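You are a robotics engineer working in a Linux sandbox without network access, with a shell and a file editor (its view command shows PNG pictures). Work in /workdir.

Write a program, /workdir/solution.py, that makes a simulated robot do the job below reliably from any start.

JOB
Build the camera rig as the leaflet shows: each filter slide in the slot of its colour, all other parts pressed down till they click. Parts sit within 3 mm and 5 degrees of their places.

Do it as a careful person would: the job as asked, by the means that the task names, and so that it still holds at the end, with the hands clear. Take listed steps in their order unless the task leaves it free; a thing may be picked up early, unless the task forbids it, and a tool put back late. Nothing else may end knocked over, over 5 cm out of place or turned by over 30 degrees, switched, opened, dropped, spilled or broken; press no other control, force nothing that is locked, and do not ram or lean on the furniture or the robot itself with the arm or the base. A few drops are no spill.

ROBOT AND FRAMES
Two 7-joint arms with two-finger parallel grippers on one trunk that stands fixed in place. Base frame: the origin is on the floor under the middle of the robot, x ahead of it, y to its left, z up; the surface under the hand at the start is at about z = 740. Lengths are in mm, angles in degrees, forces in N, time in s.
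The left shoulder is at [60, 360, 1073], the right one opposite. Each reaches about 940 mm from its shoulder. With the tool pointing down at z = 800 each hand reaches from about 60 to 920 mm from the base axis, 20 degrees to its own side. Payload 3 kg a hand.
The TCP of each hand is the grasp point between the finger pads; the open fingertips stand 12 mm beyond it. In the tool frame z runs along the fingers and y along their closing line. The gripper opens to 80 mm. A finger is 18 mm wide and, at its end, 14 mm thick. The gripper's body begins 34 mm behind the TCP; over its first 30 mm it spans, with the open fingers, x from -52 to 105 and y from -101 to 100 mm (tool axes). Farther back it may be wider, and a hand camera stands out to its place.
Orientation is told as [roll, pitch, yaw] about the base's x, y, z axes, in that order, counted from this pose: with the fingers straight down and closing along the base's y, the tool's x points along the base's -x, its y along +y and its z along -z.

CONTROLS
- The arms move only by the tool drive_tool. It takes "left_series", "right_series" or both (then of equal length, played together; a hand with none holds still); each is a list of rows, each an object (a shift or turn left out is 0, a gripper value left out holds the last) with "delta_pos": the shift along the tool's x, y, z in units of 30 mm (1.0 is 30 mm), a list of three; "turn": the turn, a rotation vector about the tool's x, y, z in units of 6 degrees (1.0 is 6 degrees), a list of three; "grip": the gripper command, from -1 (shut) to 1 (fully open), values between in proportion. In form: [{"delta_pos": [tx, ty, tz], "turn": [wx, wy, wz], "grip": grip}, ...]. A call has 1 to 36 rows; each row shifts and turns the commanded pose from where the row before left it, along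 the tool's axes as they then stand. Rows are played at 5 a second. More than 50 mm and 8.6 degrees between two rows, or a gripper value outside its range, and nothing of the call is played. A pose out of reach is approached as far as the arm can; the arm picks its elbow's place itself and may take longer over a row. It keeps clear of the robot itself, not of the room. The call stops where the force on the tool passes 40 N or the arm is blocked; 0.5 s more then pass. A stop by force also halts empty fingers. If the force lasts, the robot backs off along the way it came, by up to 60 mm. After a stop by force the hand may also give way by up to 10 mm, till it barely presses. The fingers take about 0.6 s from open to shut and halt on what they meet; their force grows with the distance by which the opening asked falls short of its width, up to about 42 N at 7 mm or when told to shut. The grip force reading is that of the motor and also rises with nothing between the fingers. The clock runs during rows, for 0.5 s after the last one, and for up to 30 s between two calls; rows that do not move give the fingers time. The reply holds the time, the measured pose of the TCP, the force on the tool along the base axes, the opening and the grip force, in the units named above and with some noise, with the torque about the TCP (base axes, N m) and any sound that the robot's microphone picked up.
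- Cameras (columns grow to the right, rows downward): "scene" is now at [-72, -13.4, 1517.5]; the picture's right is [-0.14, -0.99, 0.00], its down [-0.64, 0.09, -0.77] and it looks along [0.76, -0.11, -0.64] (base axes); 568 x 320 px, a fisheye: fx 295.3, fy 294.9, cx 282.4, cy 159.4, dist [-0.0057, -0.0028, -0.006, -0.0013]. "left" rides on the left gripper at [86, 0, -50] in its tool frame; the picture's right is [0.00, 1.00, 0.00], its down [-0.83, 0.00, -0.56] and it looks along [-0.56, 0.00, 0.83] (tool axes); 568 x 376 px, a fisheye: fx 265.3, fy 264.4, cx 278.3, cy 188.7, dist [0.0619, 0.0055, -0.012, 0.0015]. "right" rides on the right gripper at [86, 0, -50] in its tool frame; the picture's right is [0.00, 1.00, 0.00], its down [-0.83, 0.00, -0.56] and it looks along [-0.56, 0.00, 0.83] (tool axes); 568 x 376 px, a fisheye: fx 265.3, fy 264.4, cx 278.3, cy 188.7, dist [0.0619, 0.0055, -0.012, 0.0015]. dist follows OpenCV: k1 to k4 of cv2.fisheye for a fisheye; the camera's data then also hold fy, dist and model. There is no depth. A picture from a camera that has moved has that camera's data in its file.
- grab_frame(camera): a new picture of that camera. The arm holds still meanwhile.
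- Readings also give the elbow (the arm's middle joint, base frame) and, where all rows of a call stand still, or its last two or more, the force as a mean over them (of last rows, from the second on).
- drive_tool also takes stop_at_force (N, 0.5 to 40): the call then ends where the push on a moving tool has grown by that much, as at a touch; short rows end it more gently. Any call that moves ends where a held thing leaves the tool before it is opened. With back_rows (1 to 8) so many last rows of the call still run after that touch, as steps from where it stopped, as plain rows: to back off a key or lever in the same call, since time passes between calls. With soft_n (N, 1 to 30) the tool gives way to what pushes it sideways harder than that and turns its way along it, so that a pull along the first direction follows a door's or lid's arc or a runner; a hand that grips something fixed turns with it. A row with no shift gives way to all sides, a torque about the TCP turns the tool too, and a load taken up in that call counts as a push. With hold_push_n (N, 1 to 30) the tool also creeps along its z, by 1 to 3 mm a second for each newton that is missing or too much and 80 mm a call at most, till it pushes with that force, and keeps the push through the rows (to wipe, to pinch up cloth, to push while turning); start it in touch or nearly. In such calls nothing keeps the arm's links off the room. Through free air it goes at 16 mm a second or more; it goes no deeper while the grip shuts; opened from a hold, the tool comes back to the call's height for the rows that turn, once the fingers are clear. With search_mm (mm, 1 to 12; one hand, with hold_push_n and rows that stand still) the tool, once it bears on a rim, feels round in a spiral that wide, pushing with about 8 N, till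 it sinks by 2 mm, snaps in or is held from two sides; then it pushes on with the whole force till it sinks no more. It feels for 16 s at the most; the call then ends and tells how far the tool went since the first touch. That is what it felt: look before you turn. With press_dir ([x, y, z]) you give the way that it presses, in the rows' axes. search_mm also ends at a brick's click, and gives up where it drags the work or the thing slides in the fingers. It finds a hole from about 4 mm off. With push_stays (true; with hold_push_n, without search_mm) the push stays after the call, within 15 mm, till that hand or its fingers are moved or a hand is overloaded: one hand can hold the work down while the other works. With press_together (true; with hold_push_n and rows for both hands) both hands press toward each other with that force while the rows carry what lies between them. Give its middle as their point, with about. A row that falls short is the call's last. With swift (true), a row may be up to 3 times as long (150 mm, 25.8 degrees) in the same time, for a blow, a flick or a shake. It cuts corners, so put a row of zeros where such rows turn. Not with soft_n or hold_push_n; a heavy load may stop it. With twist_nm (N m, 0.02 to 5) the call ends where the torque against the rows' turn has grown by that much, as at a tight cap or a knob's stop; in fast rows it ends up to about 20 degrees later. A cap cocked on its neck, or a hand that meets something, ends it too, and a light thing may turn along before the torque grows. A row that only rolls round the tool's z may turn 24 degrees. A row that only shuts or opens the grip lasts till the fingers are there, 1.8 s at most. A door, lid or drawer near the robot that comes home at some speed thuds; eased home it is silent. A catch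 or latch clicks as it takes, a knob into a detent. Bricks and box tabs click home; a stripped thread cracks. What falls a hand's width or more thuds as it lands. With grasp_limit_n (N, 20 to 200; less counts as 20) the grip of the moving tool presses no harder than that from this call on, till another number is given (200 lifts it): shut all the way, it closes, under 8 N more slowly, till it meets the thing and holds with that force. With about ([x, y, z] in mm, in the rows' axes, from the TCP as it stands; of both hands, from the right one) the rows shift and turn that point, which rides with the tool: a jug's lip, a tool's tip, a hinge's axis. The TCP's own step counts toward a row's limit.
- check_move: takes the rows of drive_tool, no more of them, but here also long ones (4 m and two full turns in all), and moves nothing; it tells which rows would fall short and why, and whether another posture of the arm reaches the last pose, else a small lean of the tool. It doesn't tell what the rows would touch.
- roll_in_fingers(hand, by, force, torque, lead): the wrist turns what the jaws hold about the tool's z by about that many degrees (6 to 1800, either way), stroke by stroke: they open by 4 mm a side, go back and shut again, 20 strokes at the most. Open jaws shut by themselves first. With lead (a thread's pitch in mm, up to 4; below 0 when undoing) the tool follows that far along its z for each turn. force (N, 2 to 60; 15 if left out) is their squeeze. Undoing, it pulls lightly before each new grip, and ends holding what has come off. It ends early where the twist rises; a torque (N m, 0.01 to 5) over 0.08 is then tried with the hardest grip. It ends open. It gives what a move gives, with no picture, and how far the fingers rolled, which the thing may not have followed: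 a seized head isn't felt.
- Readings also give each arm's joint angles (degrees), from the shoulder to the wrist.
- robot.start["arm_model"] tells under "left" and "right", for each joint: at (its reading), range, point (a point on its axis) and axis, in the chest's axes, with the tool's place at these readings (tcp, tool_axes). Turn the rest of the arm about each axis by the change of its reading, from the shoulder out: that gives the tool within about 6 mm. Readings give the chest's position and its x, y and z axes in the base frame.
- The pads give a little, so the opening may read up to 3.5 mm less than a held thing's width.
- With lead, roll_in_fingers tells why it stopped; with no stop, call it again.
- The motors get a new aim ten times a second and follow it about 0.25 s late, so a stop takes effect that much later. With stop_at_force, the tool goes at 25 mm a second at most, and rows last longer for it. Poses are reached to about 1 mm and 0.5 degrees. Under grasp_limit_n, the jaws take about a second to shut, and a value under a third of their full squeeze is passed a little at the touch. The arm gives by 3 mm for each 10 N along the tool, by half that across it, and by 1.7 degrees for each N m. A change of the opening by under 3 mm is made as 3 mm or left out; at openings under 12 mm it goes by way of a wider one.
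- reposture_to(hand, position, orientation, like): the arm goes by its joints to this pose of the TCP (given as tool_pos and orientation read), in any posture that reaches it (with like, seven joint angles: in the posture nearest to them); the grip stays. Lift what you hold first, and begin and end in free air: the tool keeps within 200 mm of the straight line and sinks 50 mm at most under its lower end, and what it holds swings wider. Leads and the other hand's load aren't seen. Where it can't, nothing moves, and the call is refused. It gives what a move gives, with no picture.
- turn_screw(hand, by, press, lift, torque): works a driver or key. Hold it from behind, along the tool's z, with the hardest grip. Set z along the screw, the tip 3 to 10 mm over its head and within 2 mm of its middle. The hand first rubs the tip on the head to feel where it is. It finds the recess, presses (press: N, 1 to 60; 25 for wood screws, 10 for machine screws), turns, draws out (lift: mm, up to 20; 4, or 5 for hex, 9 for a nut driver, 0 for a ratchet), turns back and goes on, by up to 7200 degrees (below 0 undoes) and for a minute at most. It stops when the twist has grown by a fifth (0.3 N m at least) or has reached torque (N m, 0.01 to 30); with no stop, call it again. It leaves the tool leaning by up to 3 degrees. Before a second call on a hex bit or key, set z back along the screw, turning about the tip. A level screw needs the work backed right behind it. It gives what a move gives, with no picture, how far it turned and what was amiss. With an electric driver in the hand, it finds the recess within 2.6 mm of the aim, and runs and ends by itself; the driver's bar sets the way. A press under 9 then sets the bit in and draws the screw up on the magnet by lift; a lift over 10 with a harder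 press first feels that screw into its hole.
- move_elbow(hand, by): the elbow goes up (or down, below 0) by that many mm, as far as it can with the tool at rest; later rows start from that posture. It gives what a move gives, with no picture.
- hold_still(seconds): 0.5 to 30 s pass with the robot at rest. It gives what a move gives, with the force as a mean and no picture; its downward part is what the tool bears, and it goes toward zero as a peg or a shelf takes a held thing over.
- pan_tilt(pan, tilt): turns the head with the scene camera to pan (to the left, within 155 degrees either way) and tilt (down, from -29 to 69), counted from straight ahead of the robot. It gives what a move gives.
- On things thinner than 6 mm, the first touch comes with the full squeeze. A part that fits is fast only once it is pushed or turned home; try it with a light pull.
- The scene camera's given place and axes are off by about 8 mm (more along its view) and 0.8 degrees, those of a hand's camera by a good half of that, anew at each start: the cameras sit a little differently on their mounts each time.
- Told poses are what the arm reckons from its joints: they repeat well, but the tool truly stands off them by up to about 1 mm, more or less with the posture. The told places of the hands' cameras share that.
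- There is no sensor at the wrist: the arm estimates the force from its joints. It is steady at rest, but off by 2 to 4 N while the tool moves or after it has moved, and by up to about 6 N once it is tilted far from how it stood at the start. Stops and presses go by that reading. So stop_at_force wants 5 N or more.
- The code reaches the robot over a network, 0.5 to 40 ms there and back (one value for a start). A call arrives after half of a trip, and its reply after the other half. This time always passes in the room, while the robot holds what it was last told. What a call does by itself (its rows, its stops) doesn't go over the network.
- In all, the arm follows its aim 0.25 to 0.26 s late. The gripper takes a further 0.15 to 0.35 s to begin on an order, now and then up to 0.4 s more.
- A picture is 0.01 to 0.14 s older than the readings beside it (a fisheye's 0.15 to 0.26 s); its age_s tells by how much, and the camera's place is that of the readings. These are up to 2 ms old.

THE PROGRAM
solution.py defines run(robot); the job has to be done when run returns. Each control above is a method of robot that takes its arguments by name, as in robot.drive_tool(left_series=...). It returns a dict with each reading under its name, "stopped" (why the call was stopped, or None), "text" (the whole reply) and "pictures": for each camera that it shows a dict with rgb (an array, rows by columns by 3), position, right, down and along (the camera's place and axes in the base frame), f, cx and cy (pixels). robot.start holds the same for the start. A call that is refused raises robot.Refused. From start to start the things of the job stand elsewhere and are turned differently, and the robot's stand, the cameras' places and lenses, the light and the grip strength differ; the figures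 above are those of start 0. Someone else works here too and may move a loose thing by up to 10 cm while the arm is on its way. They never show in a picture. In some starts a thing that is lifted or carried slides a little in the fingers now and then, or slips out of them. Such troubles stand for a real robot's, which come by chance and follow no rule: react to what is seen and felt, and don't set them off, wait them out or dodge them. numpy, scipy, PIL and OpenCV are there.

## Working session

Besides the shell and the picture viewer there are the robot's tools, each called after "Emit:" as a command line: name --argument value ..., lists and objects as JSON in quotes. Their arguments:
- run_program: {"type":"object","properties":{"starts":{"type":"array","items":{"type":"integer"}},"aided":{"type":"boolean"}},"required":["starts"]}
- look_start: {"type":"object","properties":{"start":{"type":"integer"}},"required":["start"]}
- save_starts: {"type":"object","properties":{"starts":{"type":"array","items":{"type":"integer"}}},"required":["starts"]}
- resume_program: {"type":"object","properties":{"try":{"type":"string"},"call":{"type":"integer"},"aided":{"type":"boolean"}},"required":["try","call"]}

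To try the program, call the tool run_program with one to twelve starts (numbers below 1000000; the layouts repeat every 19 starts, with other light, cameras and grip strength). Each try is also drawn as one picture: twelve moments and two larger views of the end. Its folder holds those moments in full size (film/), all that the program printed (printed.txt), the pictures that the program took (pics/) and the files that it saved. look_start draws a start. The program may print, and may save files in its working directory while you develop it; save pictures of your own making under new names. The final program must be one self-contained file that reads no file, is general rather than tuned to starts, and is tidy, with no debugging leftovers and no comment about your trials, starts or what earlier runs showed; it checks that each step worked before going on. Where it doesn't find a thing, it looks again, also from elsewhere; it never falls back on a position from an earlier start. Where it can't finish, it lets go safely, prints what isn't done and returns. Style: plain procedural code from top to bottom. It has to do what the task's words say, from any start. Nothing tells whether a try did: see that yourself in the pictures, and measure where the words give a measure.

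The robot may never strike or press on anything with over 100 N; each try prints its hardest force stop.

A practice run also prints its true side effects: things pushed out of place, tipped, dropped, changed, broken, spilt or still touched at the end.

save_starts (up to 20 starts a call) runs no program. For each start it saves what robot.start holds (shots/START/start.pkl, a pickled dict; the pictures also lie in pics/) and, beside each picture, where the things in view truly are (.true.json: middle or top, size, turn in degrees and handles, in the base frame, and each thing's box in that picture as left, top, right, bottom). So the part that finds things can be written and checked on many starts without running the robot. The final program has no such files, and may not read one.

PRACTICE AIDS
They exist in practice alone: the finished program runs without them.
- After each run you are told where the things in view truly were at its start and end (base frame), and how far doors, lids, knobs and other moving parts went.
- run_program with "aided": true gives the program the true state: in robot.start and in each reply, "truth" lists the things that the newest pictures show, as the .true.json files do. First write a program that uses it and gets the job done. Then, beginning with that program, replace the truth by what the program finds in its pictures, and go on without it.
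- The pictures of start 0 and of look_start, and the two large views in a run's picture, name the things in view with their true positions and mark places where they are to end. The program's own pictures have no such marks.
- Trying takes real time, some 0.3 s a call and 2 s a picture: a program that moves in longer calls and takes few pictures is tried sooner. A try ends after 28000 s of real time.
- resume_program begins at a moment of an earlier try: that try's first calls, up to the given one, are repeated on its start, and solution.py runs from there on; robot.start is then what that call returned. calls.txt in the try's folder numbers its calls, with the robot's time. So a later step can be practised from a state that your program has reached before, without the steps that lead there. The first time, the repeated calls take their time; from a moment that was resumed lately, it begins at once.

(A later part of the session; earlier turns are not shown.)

```bash
cd /workdir && ls -la . src dev && wc -l src/*.py && cat src/a_head.py src/b_solids.py
```

```text
.:
total 80
drwxr-xr-x  8 agent agent  4096 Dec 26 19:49 .
drwxr-xr-x 22 root  root   4096 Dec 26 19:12 ..
drwxr-xr-x  3 agent agent  4096 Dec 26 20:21 dev
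drwxr-xr-x  2 agent agent  4096 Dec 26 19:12 pics
drwxr-xr-x 22 agent agent  4096 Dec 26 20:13 runs
drwxr-xr-x 21 agent agent  4096 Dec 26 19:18 shots
-rw-r--r--  1 agent agent 48972 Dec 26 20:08 solution.py
drwxr-xr-x  2 agent agent  4096 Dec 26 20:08 src
drwxr-xr-x  3 agent agent  4096 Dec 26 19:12 start0

dev:
total 37076
drwxr-xr-x 3 agent agent    4096 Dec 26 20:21 .
drwxr-xr-x 8 agent agent    4096 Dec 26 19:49 ..
-rw-r--r-- 1 agent agent 3627714 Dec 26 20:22 a.png
drwxr-xr-x 2 agent agent    4096 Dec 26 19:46 alt
-rw-r--r-- 1 agent agent 2783661 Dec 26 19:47 b.png
-rw-r--r-- 1 agent agent    1818 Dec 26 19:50 ba.pkl
-rw-r--r-- 1 agent agent    6560 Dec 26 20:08 ba.py
-rw-r--r-- 1 agent agent 1109995 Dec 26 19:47 c.png
-rw-r--r-- 1 agent agent    1081 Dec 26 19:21 cam.py
-rw-r--r-- 1 agent agent    2244 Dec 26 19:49 dims.py
-rw-r--r-- 1 agent agent     299 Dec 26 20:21 ed.py
-rw-r--r-- 1 agent agent    1251 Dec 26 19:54 exp1.py
-rw-r--r-- 1 agent agent     708 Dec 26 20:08 exp2.py
-rw-r--r-- 1 agent agent 2196998 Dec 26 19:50 fit_battery.png
-rw-r--r-- 1 agent agent 2865196 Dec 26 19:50 fit_blue.png
-rw-r--r-- 1 agent agent 2745349 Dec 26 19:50 fit_camera.png
-rw-r--r-- 1 agent agent 2443388 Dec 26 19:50 fit_handle.png
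-rw-r--r-- 1 agent agent 2898640 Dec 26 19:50 fit_holder.png
-rw-r--r-- 1 agent agent 3321036 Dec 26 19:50 fit_matte.png
-rw-r--r-- 1 agent agent 2797022 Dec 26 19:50 fit_monitor.png
-rw-r--r-- 1 agent agent 2794363 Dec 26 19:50 fit_orange.png
-rw-r--r-- 1 agent agent 3153354 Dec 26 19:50 fit_stand.png
-rw-r--r-- 1 agent agent    3037 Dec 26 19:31 kin0.py
-rw-r--r-- 1 agent agent     292 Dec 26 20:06 load.py
-rw-r--r-- 1 agent agent 2698796 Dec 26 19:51 m0.png
-rw-r--r-- 1 agent agent 2394955 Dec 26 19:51 m1.png
-rw-r--r-- 1 agent agent     615 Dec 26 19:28 mont.py
-rw-r--r-- 1 agent agent    2037 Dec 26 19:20 mv.py
-rw-r--r-- 1 agent agent    1770 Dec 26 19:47 ortho.py
-rw-r--r-- 1 agent agent    2187 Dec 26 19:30 sift_ba.py
-rw-r--r-- 1 agent agent     849 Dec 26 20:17 t1.py
-rw-r--r-- 1 agent agent     889 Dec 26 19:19 tab.py
-rw-r--r-- 1 agent agent    2210 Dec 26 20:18 tcol.py
-rw-r--r-- 1 agent agent   25534 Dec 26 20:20 truefit.pkl
-rw-r--r-- 1 agent agent    2826 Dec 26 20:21 tsurvey.py

src:
total 72
drwxr-xr-x 2 agent agent  4096 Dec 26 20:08 .
drwxr-xr-x 8 agent agent  4096 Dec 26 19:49 ..
-rw-r--r-- 1 agent agent  2484 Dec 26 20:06 a_head.py
-rw-r--r-- 1 agent agent  7234 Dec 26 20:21 b_solids.py
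-rw-r--r-- 1 agent agent  8709 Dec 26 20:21 c_things.py
-rw-r--r-- 1 agent agent 10714 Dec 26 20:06 d_arms.py
-rw-r--r-- 1 agent agent 12490 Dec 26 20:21 e_vision.py
-rw-r--r-- 1 agent agent  8261 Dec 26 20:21 f_finding.py
   80 src/a_head.py
  136 src/b_solids.py
  178 src/c_things.py
  215 src/d_arms.py
  228 src/e_vision.py
  160 src/f_finding.py
  997 total
"""Builds the camera rig of the leaflet with two arms.

Every thing is a small solid model that is found in the hand cameras' pictures and fitted to
their edges. A part is picked up, passed to the other hand where it has to be turned, measured
in the fingers, set into its socket and pressed home. Lengths are in mm, angles in degrees.
"""
import functools
import itertools
from types import SimpleNamespace as Record

import cv2
import numpy as np
from numpy.lib.stride_tricks import sliding_window_view
from scipy.spatial import ConvexHull, cKDTree
from scipy.spatial.transform import Rotation

X, Y, Z = np.eye(3)
HANDS = ("left", "right")
OTHER = {"left": "right", "right": "left"}
RANDOM = np.random.default_rng(0)
WORLD = Record()


class Setback(Exception):
    """A step did not work; the hands are clear and the step may be tried again."""


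# ---------------------------------------------------------------- poses

def unit(v):
    v = np.asarray(v, float)
    return v / np.maximum(np.linalg.norm(v, axis=-1, keepdims=True), 1e-9)


def turn(vector):
    """Rotation matrix of a rotation vector."""
    return Rotation.from_rotvec(vector, degrees=True).as_matrix()


def turn_of(rotation):
    return Rotation.from_matrix(rotation).as_rotvec(degrees=True)


def pose(position=(0, 0, 0), rotation=np.eye(3)):
    position, rotation = np.asarray(position, float), np.asarray(rotation, float)
    out = np.zeros(np.broadcast_shapes(position.shape[:-1], rotation.shape[:-2]) + (4, 4))
    out[..., :3, :3], out[..., :3, 3], out[..., 3, 3] = rotation, position, 1
    return out


def inverse(frame):
    return np.linalg.inv(frame)


def carry(frame, points):
    """Points given in a frame, told in that frame's parent."""
    moved = points @ np.swapaxes(frame[..., :3, :3], -1, -2)
    return moved + (frame[:3, 3] if frame.ndim == 2 else frame[..., None, :3, 3])


def raised(frame, height):
    return pose(Z * height) @ frame


def backed(tool, distance):
    """A tool's pose drawn back along its fingers."""
    return tool @ pose(-Z * distance)


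def nudge(frame, step, pivot):
    """The frame shifted by step[:3] and turned by step[3:] about the pivot."""
    return pose(pivot + step[:3], turn(step[3:])) @ pose(-pivot) @ frame


def apart(a, b, point=np.zeros(3)):
    """Distance at a point and angle between two poses of one thing."""
    return (np.linalg.norm(carry(a, point) - carry(b, point)),
            np.linalg.norm(turn_of(a[:3, :3].T @ b[:3, :3])))


# ---------------------------------------------------------------- solid models

# Colours of upturned faces, relative to the table's.
BLACK, GREY, LIGHT_GREY = (.22, .22, .23), (.4, .41, .45), (.53, .56, .6)
SILVER, PAPER, WOOD = (1.05, 1.07, 1.1), (1.0, 1.0, 1.0), (.66, .45, .32)
RED, GREEN, ORANGE, BLUE, NAVY = (.9, .26, .25), (.35, .85, .45), (1.2, .68, .32), (.4, .65, 1.2), (.18, .24, .36)


def loft(near, far, colour, radius=0.0):
    """The convex solid between two polygons, its edges rounded by the radius."""
    near, far, n = np.array(near, float), np.array(far, float), len(near)
    corners = np.vstack([near, far])
    normals = np.vstack([np.cross(np.roll(near, -1, 0) - near, far - near),
                         np.cross(near[1] - near[0], near[2] - near[1]),
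                         np.cross(far[1] - far[0], far[2] - far[1])])
    anchors = np.vstack([near, near[:1], far[:1]])
    normals = unit(normals) * np.sign(((anchors - corners.mean(0)) * normals).sum(1))[:, None]
    edges = []
    for i in range(n):
        j = (i + 1) % n
        edges += [(i, j, i, n), (n + i, n + j, i, n + 1), (j, n + j, i, j)]
    return Record(corners=corners, normals=normals, offsets=(normals * anchors).sum(1),
                  edges=edges, colour=colour, radius=radius)


def box(x0, x1, half, z0, z1, colour, radius=0.0, y=0.0):
    """A box that reaches by half to either side of y."""
    outline = [(x0, y - half), (x1, y - half), (x1, y + half), (x0, y + half)]
    return [loft([(*p, z0) for p in outline], [(*p, z1) for p in outline], colour, radius)]


def rim(x0, x1, half, z0, z1, wall, colour):
    """Four walls round a pocket."""
    return (box(x0, x0 + wall, half, z0, z1, colour) + box(x1 - wall, x1, half, z0, z1, colour)
            + box(x0 + wall, x1 - wall, wall / 2, z0, z1, colour, y=half - wall / 2)
            + box(x0 + wall, x1 - wall, wall / 2, z0, z1, colour, y=wall / 2 - half))


def window(x0, x1, half, z0, z1, side, low, high, colour):
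    """An upright frame with bars of these widths."""
    return (box(x0, x1, half, z0, z0 + low, colour) + box(x0, x1, half, z1 - high, z1, colour)
            + box(x0, x1, side / 2, z0 + low, z1 - high, colour, y=half - side / 2)
            + box(x0, x1, side / 2, z0 + low, z1 - high, colour, y=side / 2 - half))


def rod(axis, start, end, middle, size, colour, sides=12, radius=0.0):
    """A round bar along an axis; middle holds its two other coordinates."""
    angles = np.arange(sides) * 2 * np.pi / sides
    ring = middle + size * 2 / (1 + np.cos(np.pi / sides)) * np.c_[np.cos(angles), np.sin(angles)]
    return [loft(np.insert(ring, axis, start, 1), np.insert(ring, axis, end, 1), colour, radius)]


def hood(x0, x1, back, front, wall, colour):
    """Four flaring walls between two rectangles, each given as (half, bottom, top)."""
    def outline(x, half, z0, z1, inset):
        half, z0, z1 = half - inset, z0 + inset, z1 - inset
        return np.array([(x, -half, z0), (x, half, z0), (x, half, z1), (x, -half, z1)])

    ends = [(outline(x, *size, 0), outline(x, *size, wall)) for x, size in ((x0, back), (x1, front))]
    return [loft(*[[out[i - 1], out[i], inn[i], inn[i - 1]] for out, inn in ends], colour)
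            for i in range(4)]


def placed(solids, frame):
    """The solids moved to a pose."""
    return [loft(*np.split(carry(frame, s.corners), 2), s.colour, s.radius) for s in solids]


def gap(model, points):
    """Distance (a lower bound, negative inside) from points to each solid of a model."""
    return np.maximum.reduceat(points @ model.normals.T - model.offsets, model.first, axis=-1)


def model_of(solids, spacing=3.0):
    """The solids' planes, with sample points along their edges and over their skin."""
    counts = [len(s.normals) for s in solids]
    corners = np.vstack([s.corners for s in solids])
    middle = (corners.min(0) + corners.max(0)) / 2
    model = Record(
        solids=solids, corners=corners, middle=middle, size=np.linalg.norm(corners - middle, axis=1).max(),
        normals=np.vstack([s.normals for s in solids]), offsets=np.hstack([s.offsets for s in solids]),
        first=np.cumsum([0] + counts[:-1]), colours=np.repeat([s.colour for s in solids], counts, axis=0))
    rows, skin = [], [corners]
    for index, solid in enumerate(solids):
        for i, j, one, two in solid.edges:
            a, b = solid.corners[i], solid.corners[j]
            length = np.linalg.norm(b - a)
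            free = length - 2 * min(solid.radius + 0.5, length / 2)
            n = max(1, round(free / spacing))
            for share in 0.5 + (np.arange(n) - (n - 1) / 2) * free / n / length if length > 1 else ():
                rows.append([*(a + (b - a) * share), *(b - a) / length, *solid.normals[one],
                             *solid.normals[two], solid.radius, index])
        low, high = solid.corners.min(0), solid.corners.max(0)
        axes = [np.linspace(l, h, int((h - l) / spacing / 2.5) + 2) for l, h in zip(low, high)]
        grid = np.stack(np.meshgrid(*axes), -1).reshape(-1, 3)
        depth = (grid @ solid.normals.T - solid.offsets).max(1)
        skin.append(grid[(depth < 0.01) & (depth > -spacing)])
    rows = np.array(rows)
    edge, model.along, model.sides = rows[:, :3], rows[:, 3:6], rows[:, 6:12].reshape(-1, 2, 3)
    model.radius, model.owner = rows[:, 12:13], rows[:, 13].astype(int)
    one, two = model.sides[:, 0], model.sides[:, 1]
    cosine = (one * two).sum(1, keepdims=True)
    model.core = edge - model.radius * (one + two) / (1 + cosine)
    probes = np.stack([edge + 0.05 * a - 0.3 * unit(b - cosine * a) for a, b in ((one, two), (two, one))], 1)
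    model.buried = gap(model, probes).min(-1) < 0
    skin = np.vstack(skin + [edge])
    model.skin = skin[np.unique(np.round(skin / spacing / 1.5), axis=0, return_index=True)[1]]
    return model


def cast(model, frame, origin, rays, skip=None):
    """Depth and colour where rays first meet a placed model; skip names a solid for each ray."""
    depth, colour = np.full(len(rays), np.inf), np.zeros((len(rays), 3))
    origin, local = carry(inverse(frame), origin), rays @ frame[:3, :3]
    ahead = local @ (model.middle - origin)
    near = np.flatnonzero((np.sum((model.middle - origin) ** 2) - ahead ** 2 < model.size ** 2)
                          & (ahead > -model.size))
    if len(near):
        slope = (model.normals @ local[near].T + 1e-9).astype(np.float32)
        reach = (model.offsets - model.normals @ origin).astype(np.float32)[:, None] / slope
        entries, exits = np.where(slope < 0, reach, -np.inf), np.where(slope < 0, np.inf, reach)
        entry = np.maximum.reduceat(entries, model.first)
        entry[(entry > np.minimum.reduceat(exits, model.first)) | (entry < 0)] = np.inf
        if skip is not None:
            entry[skip[near], np.arange(len(near))] = np.inf
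        depth[near] = first = entry.min(0)
        own = np.arange(len(slope))[:, None] >= model.first[entry.argmin(0)]
        face = (own & (entries == first)).argmax(0)
        colour[near] = shade(model.colours[face], model.normals[face] @ frame[2, :3])
    return depth, colour


def shade(colours, upward):
    return colours * np.maximum(0.56 + 0.44 * upward[:, None], 0.4)
```

```bash
cd /workdir && cat src/c_things.py src/d_arms.py
```

```text
# ---------------------------------------------------------------- the things
# A part's frame has its origin under the middle of its foot and, once built in, the stand's axes.

def stand_solids():
    solids = (box(-150, 150, 58, 0, 14, GREY, 3) + box(-60, 40, 42, 14, 42, GREY, 2)
              + box(89, 133, 42, 15, 35, GREY, 1.5) + box(-127, -77, 42, 15, 35, GREY, 1.5)
              + rim(-54, 34, 26, 42, 48, 3.4, SILVER) + rim(90.5, 133.5, 34, 35, 41, 3.4, SILVER)
              + rim(-124, -80, 30, 35, 49, 3.4, BLACK))
    for y in (-30, 30):
        solids += rod(0, -144, 147, (y, 25), 7.3, SILVER)
    for x in (-102, 112):
        solids += rod(1, -51, -42, (x, 25), 6.8, RED)
    return solids


def camera_solids():
    return (box(-40, 40, 22, 0, 7, SILVER) + box(-50, 40, 28, 7, 71, LIGHT_GREY, 4)
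            + rim(-37, 27, 17.6, 71, 76.5, 3.4, SILVER) + rod(0, 40, 44, (0, 39), 25, SILVER, 20)
            + rod(0, 44, 54, (0, 39), 24.5, BLACK, 20) + rod(0, 54, 100, (0, 39), 26, BLACK, 20, 2)
            + box(-13, 30, 28.1, 28.6, 48.4, BLACK) + rod(1, -28.1, 28.1, (-30, 41), 6.3, RED))


def battery_solids():
    return (box(-18, 18, 26, 0, 2.5, BLACK) + box(-17.8, 17.8, 25.8, 2.5, 69.6, BLACK, 1)
            + box(-15.5, 15.5, 25.9, 56, 66, GREEN))


def matte_solids():
    solids = (box(-17.5, 17.5, 30, 0, 7, SILVER) + box(-18.5, 18.5, 46, 7, 12, BLACK)
              + hood(18.5, 36.4, (45.2, 12, 89), (58.2, 9, 89), 3, BLACK))
    for x0, x1 in ((-18.5, -14.5), (-4.7, 4.7), (14.5, 18.5)):
        solids += window(x0, x1, 46, 12, 89, 14, 5.5, 11, BLACK)
    for y in (-44, 44):
        solids += (box(-18.5, 18.5, 2, 12, 89, BLACK, y=y) + box(-16.2, -3, 2.2, 57, 89.2, ORANGE, y=y)
                   + box(3, 16.2, 2.2, 57, 89.2, BLUE, y=y))
    return solids


def slide_solids(colour):
    return box(-3, 3, 40, 0, 71.3, colour) + box(-3, 3, 13.7, 71.3, 98, colour)


def handle_solids():
    return (box(-28, 28, 14, 0, 6, SILVER) + box(5, 25.5, 10, 6, 26, BLACK, 1)
            + box(4.2, 41.8, 16.8, 26, 44, BLACK, 1) + rim(4.2, 41.8, 16.8, 44, 49, 3, SILVER)
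            + box(-52, 4.2, 11, 26, 43.4, WOOD, 5))


def monitor_solids():
    return (box(-15, 15, 13, 0, 6, SILVER) + box(-8, 8, 5.6, 6, 13, BLACK)
            + box(-46, 46, 8, 13, 71, BLACK, 3.5) + box(-42, 42, 0.1, 17, 67, NAVY, y=-8))


def holder_solids():
    return (box(-42, 42, 50, 0, 4.5, GREY) + rim(-31.3, -16.7, 44.5, 4.5, 21, 3.4, GREY)
            + rim(16.7, 31.3, 44.5, 4.5, 21, 3.4, GREY))


def leaflet_solids():
    """The two large dark pictures at the leaflet's foot, by which it is known."""
    prints = box(12, 189, 0.2, 18, 87, GREY) + box(-138, -56, 0.2, 25, 64, GREY)
    return placed(prints, pose([0, -100, 0], turn(-30 * X)))


def easel_solids():
    return [loft(*[[(x, -100, 0), (x, 100, 0), (x, 57, 270)] for x in (-212, 212)], PAPER)]


def pinches(points, axis, width, toward, fan, firm=False):
    """Places to pinch along an axis, coming from within fan of toward; firm ones serve to press home."""
    return [Record(point=point, axis=unit(axis), width=width, toward=unit(toward), fan=fan, firm=firm)
            for point in points]


def camera_pinches():
    return (pinches([(-15, 0, 58), (0, 0, 58), (15, 0, 58)], Y, 56, -Z, 45, True)
            + pinches([(-35, 0, 39)], Y, 56, X, 75) + pinches([(0, 0, 20)], Y, 56, Z, 45)
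            + pinches([(66, 0, 39), (86, 0, 39)], Z, 52, -Y, 180)
            + pinches([(66, 0, 39), (86, 0, 39)], Y, 52, -Z, 180))


def battery_pinches():
    return (pinches([(x, 0, 56) for x in (-5, 0, 5)], Y, 52, -Z, 60, True)
            + pinches([(0, 0, 56)], X, 36, -Z, 60, True)
            + pinches([(0, 0, 14), (0, 0, 35)], Y, 52, Z, 135)
            + pinches([(0, y, z) for y in (-12, 12) for z in (14, 56)], X, 36, Z, 180))


def matte_pinches():
    found = (pinches([(9, y, 88) for y in (-14, 0, 14)], X, 55, -Z, 30, True)
             + pinches([(33, y, z) for y in (-25, 0, 25) for z in (10.8, 87.5)], Z, 3, -X, 45)
             + pinches([(-10, 0, 83.5)], Z, 11, X, 45) + pinches([(-10, 0, 8.7)], Z, 17.5, X, 45))
    for side in (-1, 1):
        found += pinches([(-10, 39 * side, 48)], Y, 14, X, 45)
    return found


def slide_pinches():
    return (pinches([(0, 0, 92)], Y, 27.4, -Z, 60, True) + pinches([(0, 0, 88)], Y, 27.4, Z, 120)
            + pinches([(0, -27, 35.6), (0, 27, 35.6)], Z, 71.3, X, 180))


def handle_pinches():
    return (pinches([(-9, 0, 37)], Y, 22, -Z, 45, True) + pinches([(20, 0, 38)], Y, 33.6, -Z, 45, True)
            + pinches([(-25, 0, 35), (-41, 0, 35)], Y, 22, Z, 180) + pinches([(26, 0, 36)], Y, 33.6, Z, 135)
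            + pinches([(-41, y, 34.7) for y in (-2, 2)], Z, 17.4, Y, 180)
            + pinches([(16, y, 24.5) for y in (-8, 8)], Z, 49, Y, 180))


def monitor_pinches():
    return (pinches([(x, 0, 58) for x in (-10, 0, 10)], Y, 16, -Z, 45, True)
            + pinches([(-33, 0, 42), (33, 0, 42)], Y, 16, Z, 180)
            + pinches([(x, y, 42) for x in (-34, 34) for y in (-5, 5)], Z, 58, Y, 180))


def rests_of(model, heart, twin):
    """The poses, over a table's origin, in which a model can lie."""
    hull, found = ConvexHull(model.corners), []
    for down in hull.equations[:, :3]:
        height = model.corners @ down
        tilt = Rotation.align_vectors([-Z], [down])[0].as_matrix()
        feet = (model.corners[height > height.max() - 0.3] - heart) @ tilt.T
        margin = -ConvexHull(feet[:, :2], qhull_options="QJ").equations[:, 2].max()
        found.append((margin, down, pose([*-(tilt @ model.middle)[:2], height.max()], tilt)))
    rests, downs = [], []
    for margin, down, rest in sorted(found, key=lambda entry: -entry[0]):
        if margin > 2.5 and all(down @ other < 0.97 for other in downs):
            rests.append(rest)
            downs += [down, down * [-1, -1, 1]] if twin else [down]
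    return rests


def thing_of(name, solids, sites=(), seat=None, depth=0, twin=False, spacing=3.0):
    """A part has a seat on the stand, in a socket of this depth; a twin looks the same turned half round."""
    model = model_of(solids, spacing)
    heart = np.average([s.corners.mean(0) for s in solids], axis=0,
                       weights=[ConvexHull(s.corners).volume for s in solids])
    return Record(name=name, model=model, heart=heart, sites=sites, seat=seat and pose(seat), depth=depth,
                  twin=twin, rests=rests_of(model, heart, twin) if seat else [pose()],
                  frame=None, grasps=None, slide=name.endswith("slide"), telling=np.ones(4, np.float32))


def make_things():
    """The stand, the leaflet, the slides' holder, and the parts in the leaflet's order."""
    parts = [
        thing_of("camera", camera_solids(), camera_pinches(), (-10, 0, 42), 6),
        thing_of("battery", battery_solids(), battery_pinches(), (-102, 0, 35), 14, twin=True),
        thing_of("matte box", matte_solids(), matte_pinches(), (112, 0, 35), 6),
        thing_of("blue slide", slide_solids(BLUE), slide_pinches(), (121.5, 0, 47), 77, twin=True),
        thing_of("orange slide", slide_solids(ORANGE), slide_pinches(), (102.5, 0, 47), 77, twin=True),
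        thing_of("handle", handle_solids(), handle_pinches(), (-15, 0, 113), 5.5),
        thing_of("monitor", monitor_solids(), monitor_pinches(), (8, 0, 157), 5)]
    for part in parts:
        if part.slide:
            part.rests = [part.rests[0], pose([0, 0, 4.5])]
            part.telling = np.float32([0, 1, 0, 0] if "orange" in part.name else [0, 0, 1, 0])
    return (thing_of("stand", stand_solids(), spacing=4.0), thing_of("leaflet", leaflet_solids()),
            thing_of("holder", holder_solids(), twin=True), parts)


@functools.lru_cache(maxsize=None)
def gripper_of(opening, swept=True):
    """The gripper in the tool's frame; swept, it is a little fuller and covers the way that it retreats."""
    def outline(x, y0, y1, z):
        return [(-x, y0, z), (x, y0, z), (x, y1, z), (-x, y1, z)]

    solids, inner, back = [], opening / 2, -200 if swept else -86
    for side in (-1, 1):
        solids += box(-9, 9, 7, -7, 12, BLACK, y=side * (inner + 7))
        solids.append(loft(outline(9.5, side * inner, side * (inner + 17), -7),
                           outline(12, side * (inner if swept else inner + 10), side * (inner + 34), -34), SILVER))
    solids.append(loft(outline(21 + 3 * swept, -103, 103, -34), outline(31 + 3 * swept, -106, 106, -70), PAPER))
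    solids += (box(-35, 35, 107, -170, -70, PAPER) + box(-58, -25, 20, back, -43, BLACK)
               + box(70, 118, 16, back, -42, BLACK) + box(25, 70, 10, back - 16, -68, BLACK)
               + box(-50, 50, 50, -230, -112, PAPER))
    return model_of(solids, 5.0)


# ---------------------------------------------------------------- the arms

SHOULDERS = {"left": np.array([60, 360, 1073.0]), "right": np.array([60, -360, 1073.0])}
SIGNS = {"left": np.array([-1, 1, -1, 1, -1, 1, -1.0]), "right": np.ones(7)}
LOWEST = np.array([-164, -99, -164, 22, -164, -33, -209.0])
HIGHEST = np.array([164, 99, 164, 174, 164, 179, 119.0])
UPPER_ARM, FOREARM, WRIST = np.array([82.5, 0, 316]), np.array([-82.5, 0, 384]), np.array([-88, 0, 207.0])
DOWNWARD = np.diag([-1.0, 1, -1])

# Balls (x, y, z, radius) that cover the upper arm, the elbow, the forearm, the wrist and the hand.
BALLS = [np.array(balls, float) for balls in (
    [(0, 0, 130, 75), (20, 0, 230, 70)],
    [(0, -50, 0, 62), (0, 50, 0, 62), (-82, 0, 90, 65)],
    [(0, 0, -210, 62), (0, -45, -150, 58), (0, 45, -150, 58), (0, -70, -75, 48), (0, 70, -75, 48),
     (0, -75, 0, 55), (0, 0, 0, 58), (0, 75, 0, 55)],
    [(-88, 0, -30, 55), (-88, 0, 30, 52)],
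    [(0, -65, -140, 42), (0, 65, -130, 42), (0, 0, -135, 50), (0, -72, -72, 48), (0, -24, -72, 44),
     (0, 24, -72, 44), (0, 72, -72, 48), (94, 0, -68, 30), (-40, 0, -65, 28), (55, 0, -88, 18),
     (0, -46, -12, 26), (0, 46, -12, 26), (0, -16, -10, 24), (0, 16, -10, 24)])]
RADII = np.vstack(BALLS)[:, 3]
ARM_BALLS = len(RADII) - len(BALLS[-1])


def about(axis, angles):
    """Rotation matrices about a unit axis by an array of angles in radians."""
    cross = np.cross(np.eye(3), axis)
    angles = np.asarray(angles)[..., None, None]
    return np.eye(3) + np.sin(angles) * cross + (1 - np.cos(angles)) * (cross @ cross)


def links(hand, joints):
    """Poses of the upper arm, the elbow, the forearm, the wrist and the tool."""
    a = np.moveaxis(np.radians(joints * SIGNS[hand]), -1, 0)
    upper = pose(SHOULDERS[hand], about(Z, a[0]) @ about(Y, a[1]) @ about(Z, a[2]))
    elbow = upper @ pose(UPPER_ARM, about(Y, a[3]))
    forearm = elbow @ pose(FOREARM, about(Z, a[4]))
    wrist = forearm @ pose(rotation=about(Y, a[5]))
    return upper, elbow, forearm, wrist, wrist @ pose(WRIST, about(Z, a[6]))


def balls_of(hand, joints):
    return np.concatenate([carry(frame, balls[:, :3]) for frame, balls in zip(links(hand, joints), BALLS)], -2)


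def postures(hand, tool):
    """Joint angles that put the tool at a pose: all branches, for a sweep of the last joint."""
    last = np.radians(np.arange(LOWEST[6] + 8, HIGHEST[6] - 7, 3.0)) * SIGNS[hand][6]
    wrist = tool[:3, :3] @ about(Z, -last)
    reach = tool[:3, 3] - wrist @ WRIST - SHOULDERS[hand]
    cosine = (((reach ** 2).sum(1) - UPPER_ARM @ UPPER_ARM - FOREARM @ FOREARM)
              / (2 * np.linalg.norm(UPPER_ARM) * np.linalg.norm(FOREARM)))
    found = []
    with np.errstate(invalid="ignore"):
        bend = np.arccos(cosine) + np.arctan2(*UPPER_ARM[::2]) - np.arctan2(*FOREARM[::2])
        inner, outer = about(Y, -bend) @ UPPER_ARM + FOREARM, np.einsum("nij,ni->nj", wrist, reach)
        for side in (1, -1):
            nod = side * np.arccos(inner[:, 2] / np.hypot(*outer.T[::2])) - np.arctan2(*outer.T[::2])
            nod = (nod + 2) % (2 * np.pi) - 2
            turned = np.einsum("nij,nj->ni", about(Y, nod), outer)
            twist = np.angle((inner[:, 0] + 1j * inner[:, 1]) * (turned[:, 0] - 1j * turned[:, 1]))
            upper = wrist @ about(Y, -nod) @ about(Z, -twist) @ about(Y, -bend)
            for lean in (1, -1):
                found.append(np.c_[np.arctan2(lean * upper[:, 1, 2], lean * upper[:, 0, 2]),
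                                   lean * np.arccos(upper[:, 2, 2]),
                                   np.arctan2(lean * upper[:, 2, 1], -lean * upper[:, 2, 0]), bend, twist, nod, last])
    joints = np.degrees(np.vstack(found)) * SIGNS[hand]
    return joints[((joints > LOWEST + 7) & (joints < HIGHEST - 7)).all(1)]


def strain(hand, joints):
    """How awkward postures are: near a joint's end, or with the elbow low, far back or inward."""
    ends = np.maximum(1 - np.minimum(joints - LOWEST, HIGHEST - joints) / 35, 0)
    elbow = links(hand, joints)[1][..., :3, 3] - SHOULDERS[hand]
    inward = -elbow[..., 1] * np.sign(SHOULDERS[hand][1])
    return (3 * (ends ** 2).sum(-1) + ((330 - elbow[..., 2]) / 250) ** 2 + (joints[..., 0] / 120) ** 2
            + (np.maximum(inward - 130, 0) / 100) ** 2 + (np.minimum(elbow[..., 0], 0) / 100) ** 2)


def tool_of(hand):
    rotation = Rotation.from_euler("xyz", WORLD.state[hand + "_orientation"], degrees=True)
    return pose(WORLD.state[hand + "_tool_pos"], rotation.as_matrix() @ DOWNWARD)


def joints_of(hand):
    return np.array(WORLD.state[hand + "_joint angles"], float)


def width_of(hand):
    return WORLD.state[hand + "_grip_width"]


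def others(*left_out):
    """Model and pose of each thing whose place is known."""
    return [(thing.model, thing.frame) for thing in WORLD.things
            if thing.frame is not None and all(thing is not one for one in left_out)]


def obstacles(*left_out):
    """Points on the skin of those things."""
    return cKDTree(np.vstack([[-1000 * Z]] + [carry(frame, model.skin) for model, frame in others(*left_out)]))


def arm_room(centres, radii, things, other_arm=None):
    """Least distance of each set of balls from the things and from the other arm's balls."""
    room = things.query(centres, distance_upper_bound=200)[0]
    if other_arm is not None:
        room = np.minimum(room, (np.linalg.norm(centres[..., None, :] - other_arm, axis=-1) - RADII).min(-1))
    return (room - radii).min(-1)


def hand_room(tool, opening, things):
    """Least distance of the gripper from the things and the table."""
    gripper = gripper_of(round(opening))
    near = things.data[things.query_ball_point(carry(tool, -Z * 70), 190)]
    return min(gap(gripper, carry(inverse(tool), near)).min(initial=50),
               carry(tool, gripper.corners)[:, 2].min() - WORLD.table + 1.2)


def stance(hand, track, things, other_arm=None):
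    """Cost and postures of the easiest way to follow a short track of tool poses, or None."""
    chain, cost = [], 0
    for tool in track:
        joints = postures(hand, tool)
        if not len(joints):
            return None
        if chain:
            change = np.abs(chain[-1][:, None] - joints).max(2)
            joints, cost = joints[change.argmin(1)], cost + np.maximum(change.min(1) - 22, 0) / 6
        chain.append(joints)
    chain = np.stack(chain, 1)
    cost = cost + strain(hand, chain).max(1) + np.abs(chain[:, 0] - joints_of(hand)).max(1) / 250
    best = np.argsort(cost)[:12]
    centres = balls_of(hand, chain[best])[..., :ARM_BALLS, :]
    room = np.minimum(arm_room(centres, RADII[:ARM_BALLS], things, other_arm),
                      (centres[..., 2] - RADII[:ARM_BALLS]).min(-1) - WORLD.table).min(1)
    cost = np.where(room > 15, cost[best] + np.maximum(45 - room, 0) / 20, np.inf)
    return Record(cost=cost.min(), joints=chain[best[cost.argmin()]]) if cost.min() < 9 else None


def free_way(hand, goal):
    """Postures through which an arm and its load come to the goal posture clear of everything."""
    start, part = joints_of(hand), WORLD.held[hand]
    things, other_arm = obstacles(part), balls_of(OTHER[hand], joints_of(OTHER[hand]))
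    load = np.zeros((0, 3))
    if part:
        skin = part.model.skin
        load = carry(inverse(part.grasp.tool), skin[np.unique(np.round(skin / 25), axis=0, return_index=True)[1]])
    radii = np.r_[RADII, np.full(len(load), 12)]

    def room(joints):
        centres = np.concatenate([balls_of(hand, joints), carry(links(hand, joints)[-1], load)], -2)
        return np.c_[arm_room(centres, radii, things, other_arm),
                     (centres[..., 2] - radii).min(-1) - WORLD.table - 80]

    at_start, at_goal = np.minimum(room(np.array([start, goal])) - 4, 35)
    share = np.linspace(0, 1, 49)[:, None]
    needed = np.minimum(np.minimum(at_start + 80 * share, at_goal + 80 * (1 - share)), 35)
    for trial in range(400):
        detour = RANDOM.normal(size=7) * np.array([15, 15, 15, 20, 20, 20, 8]) * min(trial / 40, 2)
        knots = [0, 1] if trial == 0 else [0, 0.5, 1] if trial % 2 else [0, 0.17, 0.83, 1]
        way = np.array([start + (goal - start) * knot + detour * (0 < knot < 1) for knot in knots])
        way[1:-1] = np.clip(way[1:-1], LOWEST + 10, HIGHEST - 10)
        if (room(np.stack([np.interp(share[:, 0], knots, angles) for angles in way.T], 1)) >= needed).all():
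            return [joints for a, b in zip(way, way[1:])
                    for joints in np.linspace(a, b, int(np.abs(b - a).max() / 80) + 2)[1:]]
    raise Setback(f"the {hand} arm finds no free way")


def call(method, **arguments):
    """One call to the robot; keeps the readings and the poses of held parts up to date."""
    try:
        WORLD.state = getattr(WORLD.robot, method)(**arguments)
    except WORLD.robot.Refused as refusal:
        raise Setback(f"{method} was refused: {refusal}") from None
    for hand, part in WORLD.held.items():
        if part:
            part.frame = tool_of(hand) @ inverse(part.grasp.tool)
    return WORLD.state["stopped"]


def travel(hand, goal):
    """Goes through free air to a posture."""
    if np.abs(goal - joints_of(hand)).max() < 4:
        return
    for joints in free_way(hand, goal):
        tool = links(hand, joints)[-1]
        angles = Rotation.from_matrix(tool[:3, :3] @ DOWNWARD).as_euler("xyz", degrees=True)
        stopped = call("reposture_to", hand=hand, position=tool[:3, 3].tolist(), orientation=angles.tolist(),
                       like=joints.tolist())
        if stopped:
            raise Setback(f"the {hand} arm was stopped: {stopped}")


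def drive(hand, target, pace=25, pause=0, **options):
    """Goes straight to a pose, by pace a row, and waits there for some rows; tells why it was stopped."""
    start = tool_of(hand)
    shift, twist = target[:3, 3] - start[:3, 3], turn_of(start[:3, :3].T @ target[:3, :3])
    count = min(int(max(np.linalg.norm(shift) / pace, np.linalg.norm(twist) / 5)) + 1, 30)
    rows = [{"delta_pos": (shift @ start[:3, :3] @ turn(twist * i / count) / count / 30).tolist(),
             "turn": (twist / count / 6).tolist()} for i in range(count)]
    return call("drive_tool", **{hand + "_series": rows + [{}] * pause}, **options)


def set_grip(hand, opening):
    call("drive_tool", **{hand + "_series": [{"grip": float(opening / 40 - 1)}, {}, {}]})


def park(hand):
    """Takes an arm out of the way, high up on its own side."""
    tool = pose([430, SHOULDERS[hand][1] * 1.3, WORLD.table + 380], DOWNWARD)
    if apart(tool_of(hand), tool)[0] > 30:
        joints = postures(hand, tool)
        travel(hand, joints[(strain(hand, joints) + np.abs(joints - joints_of(hand)).max(1) / 250).argmin()])
```

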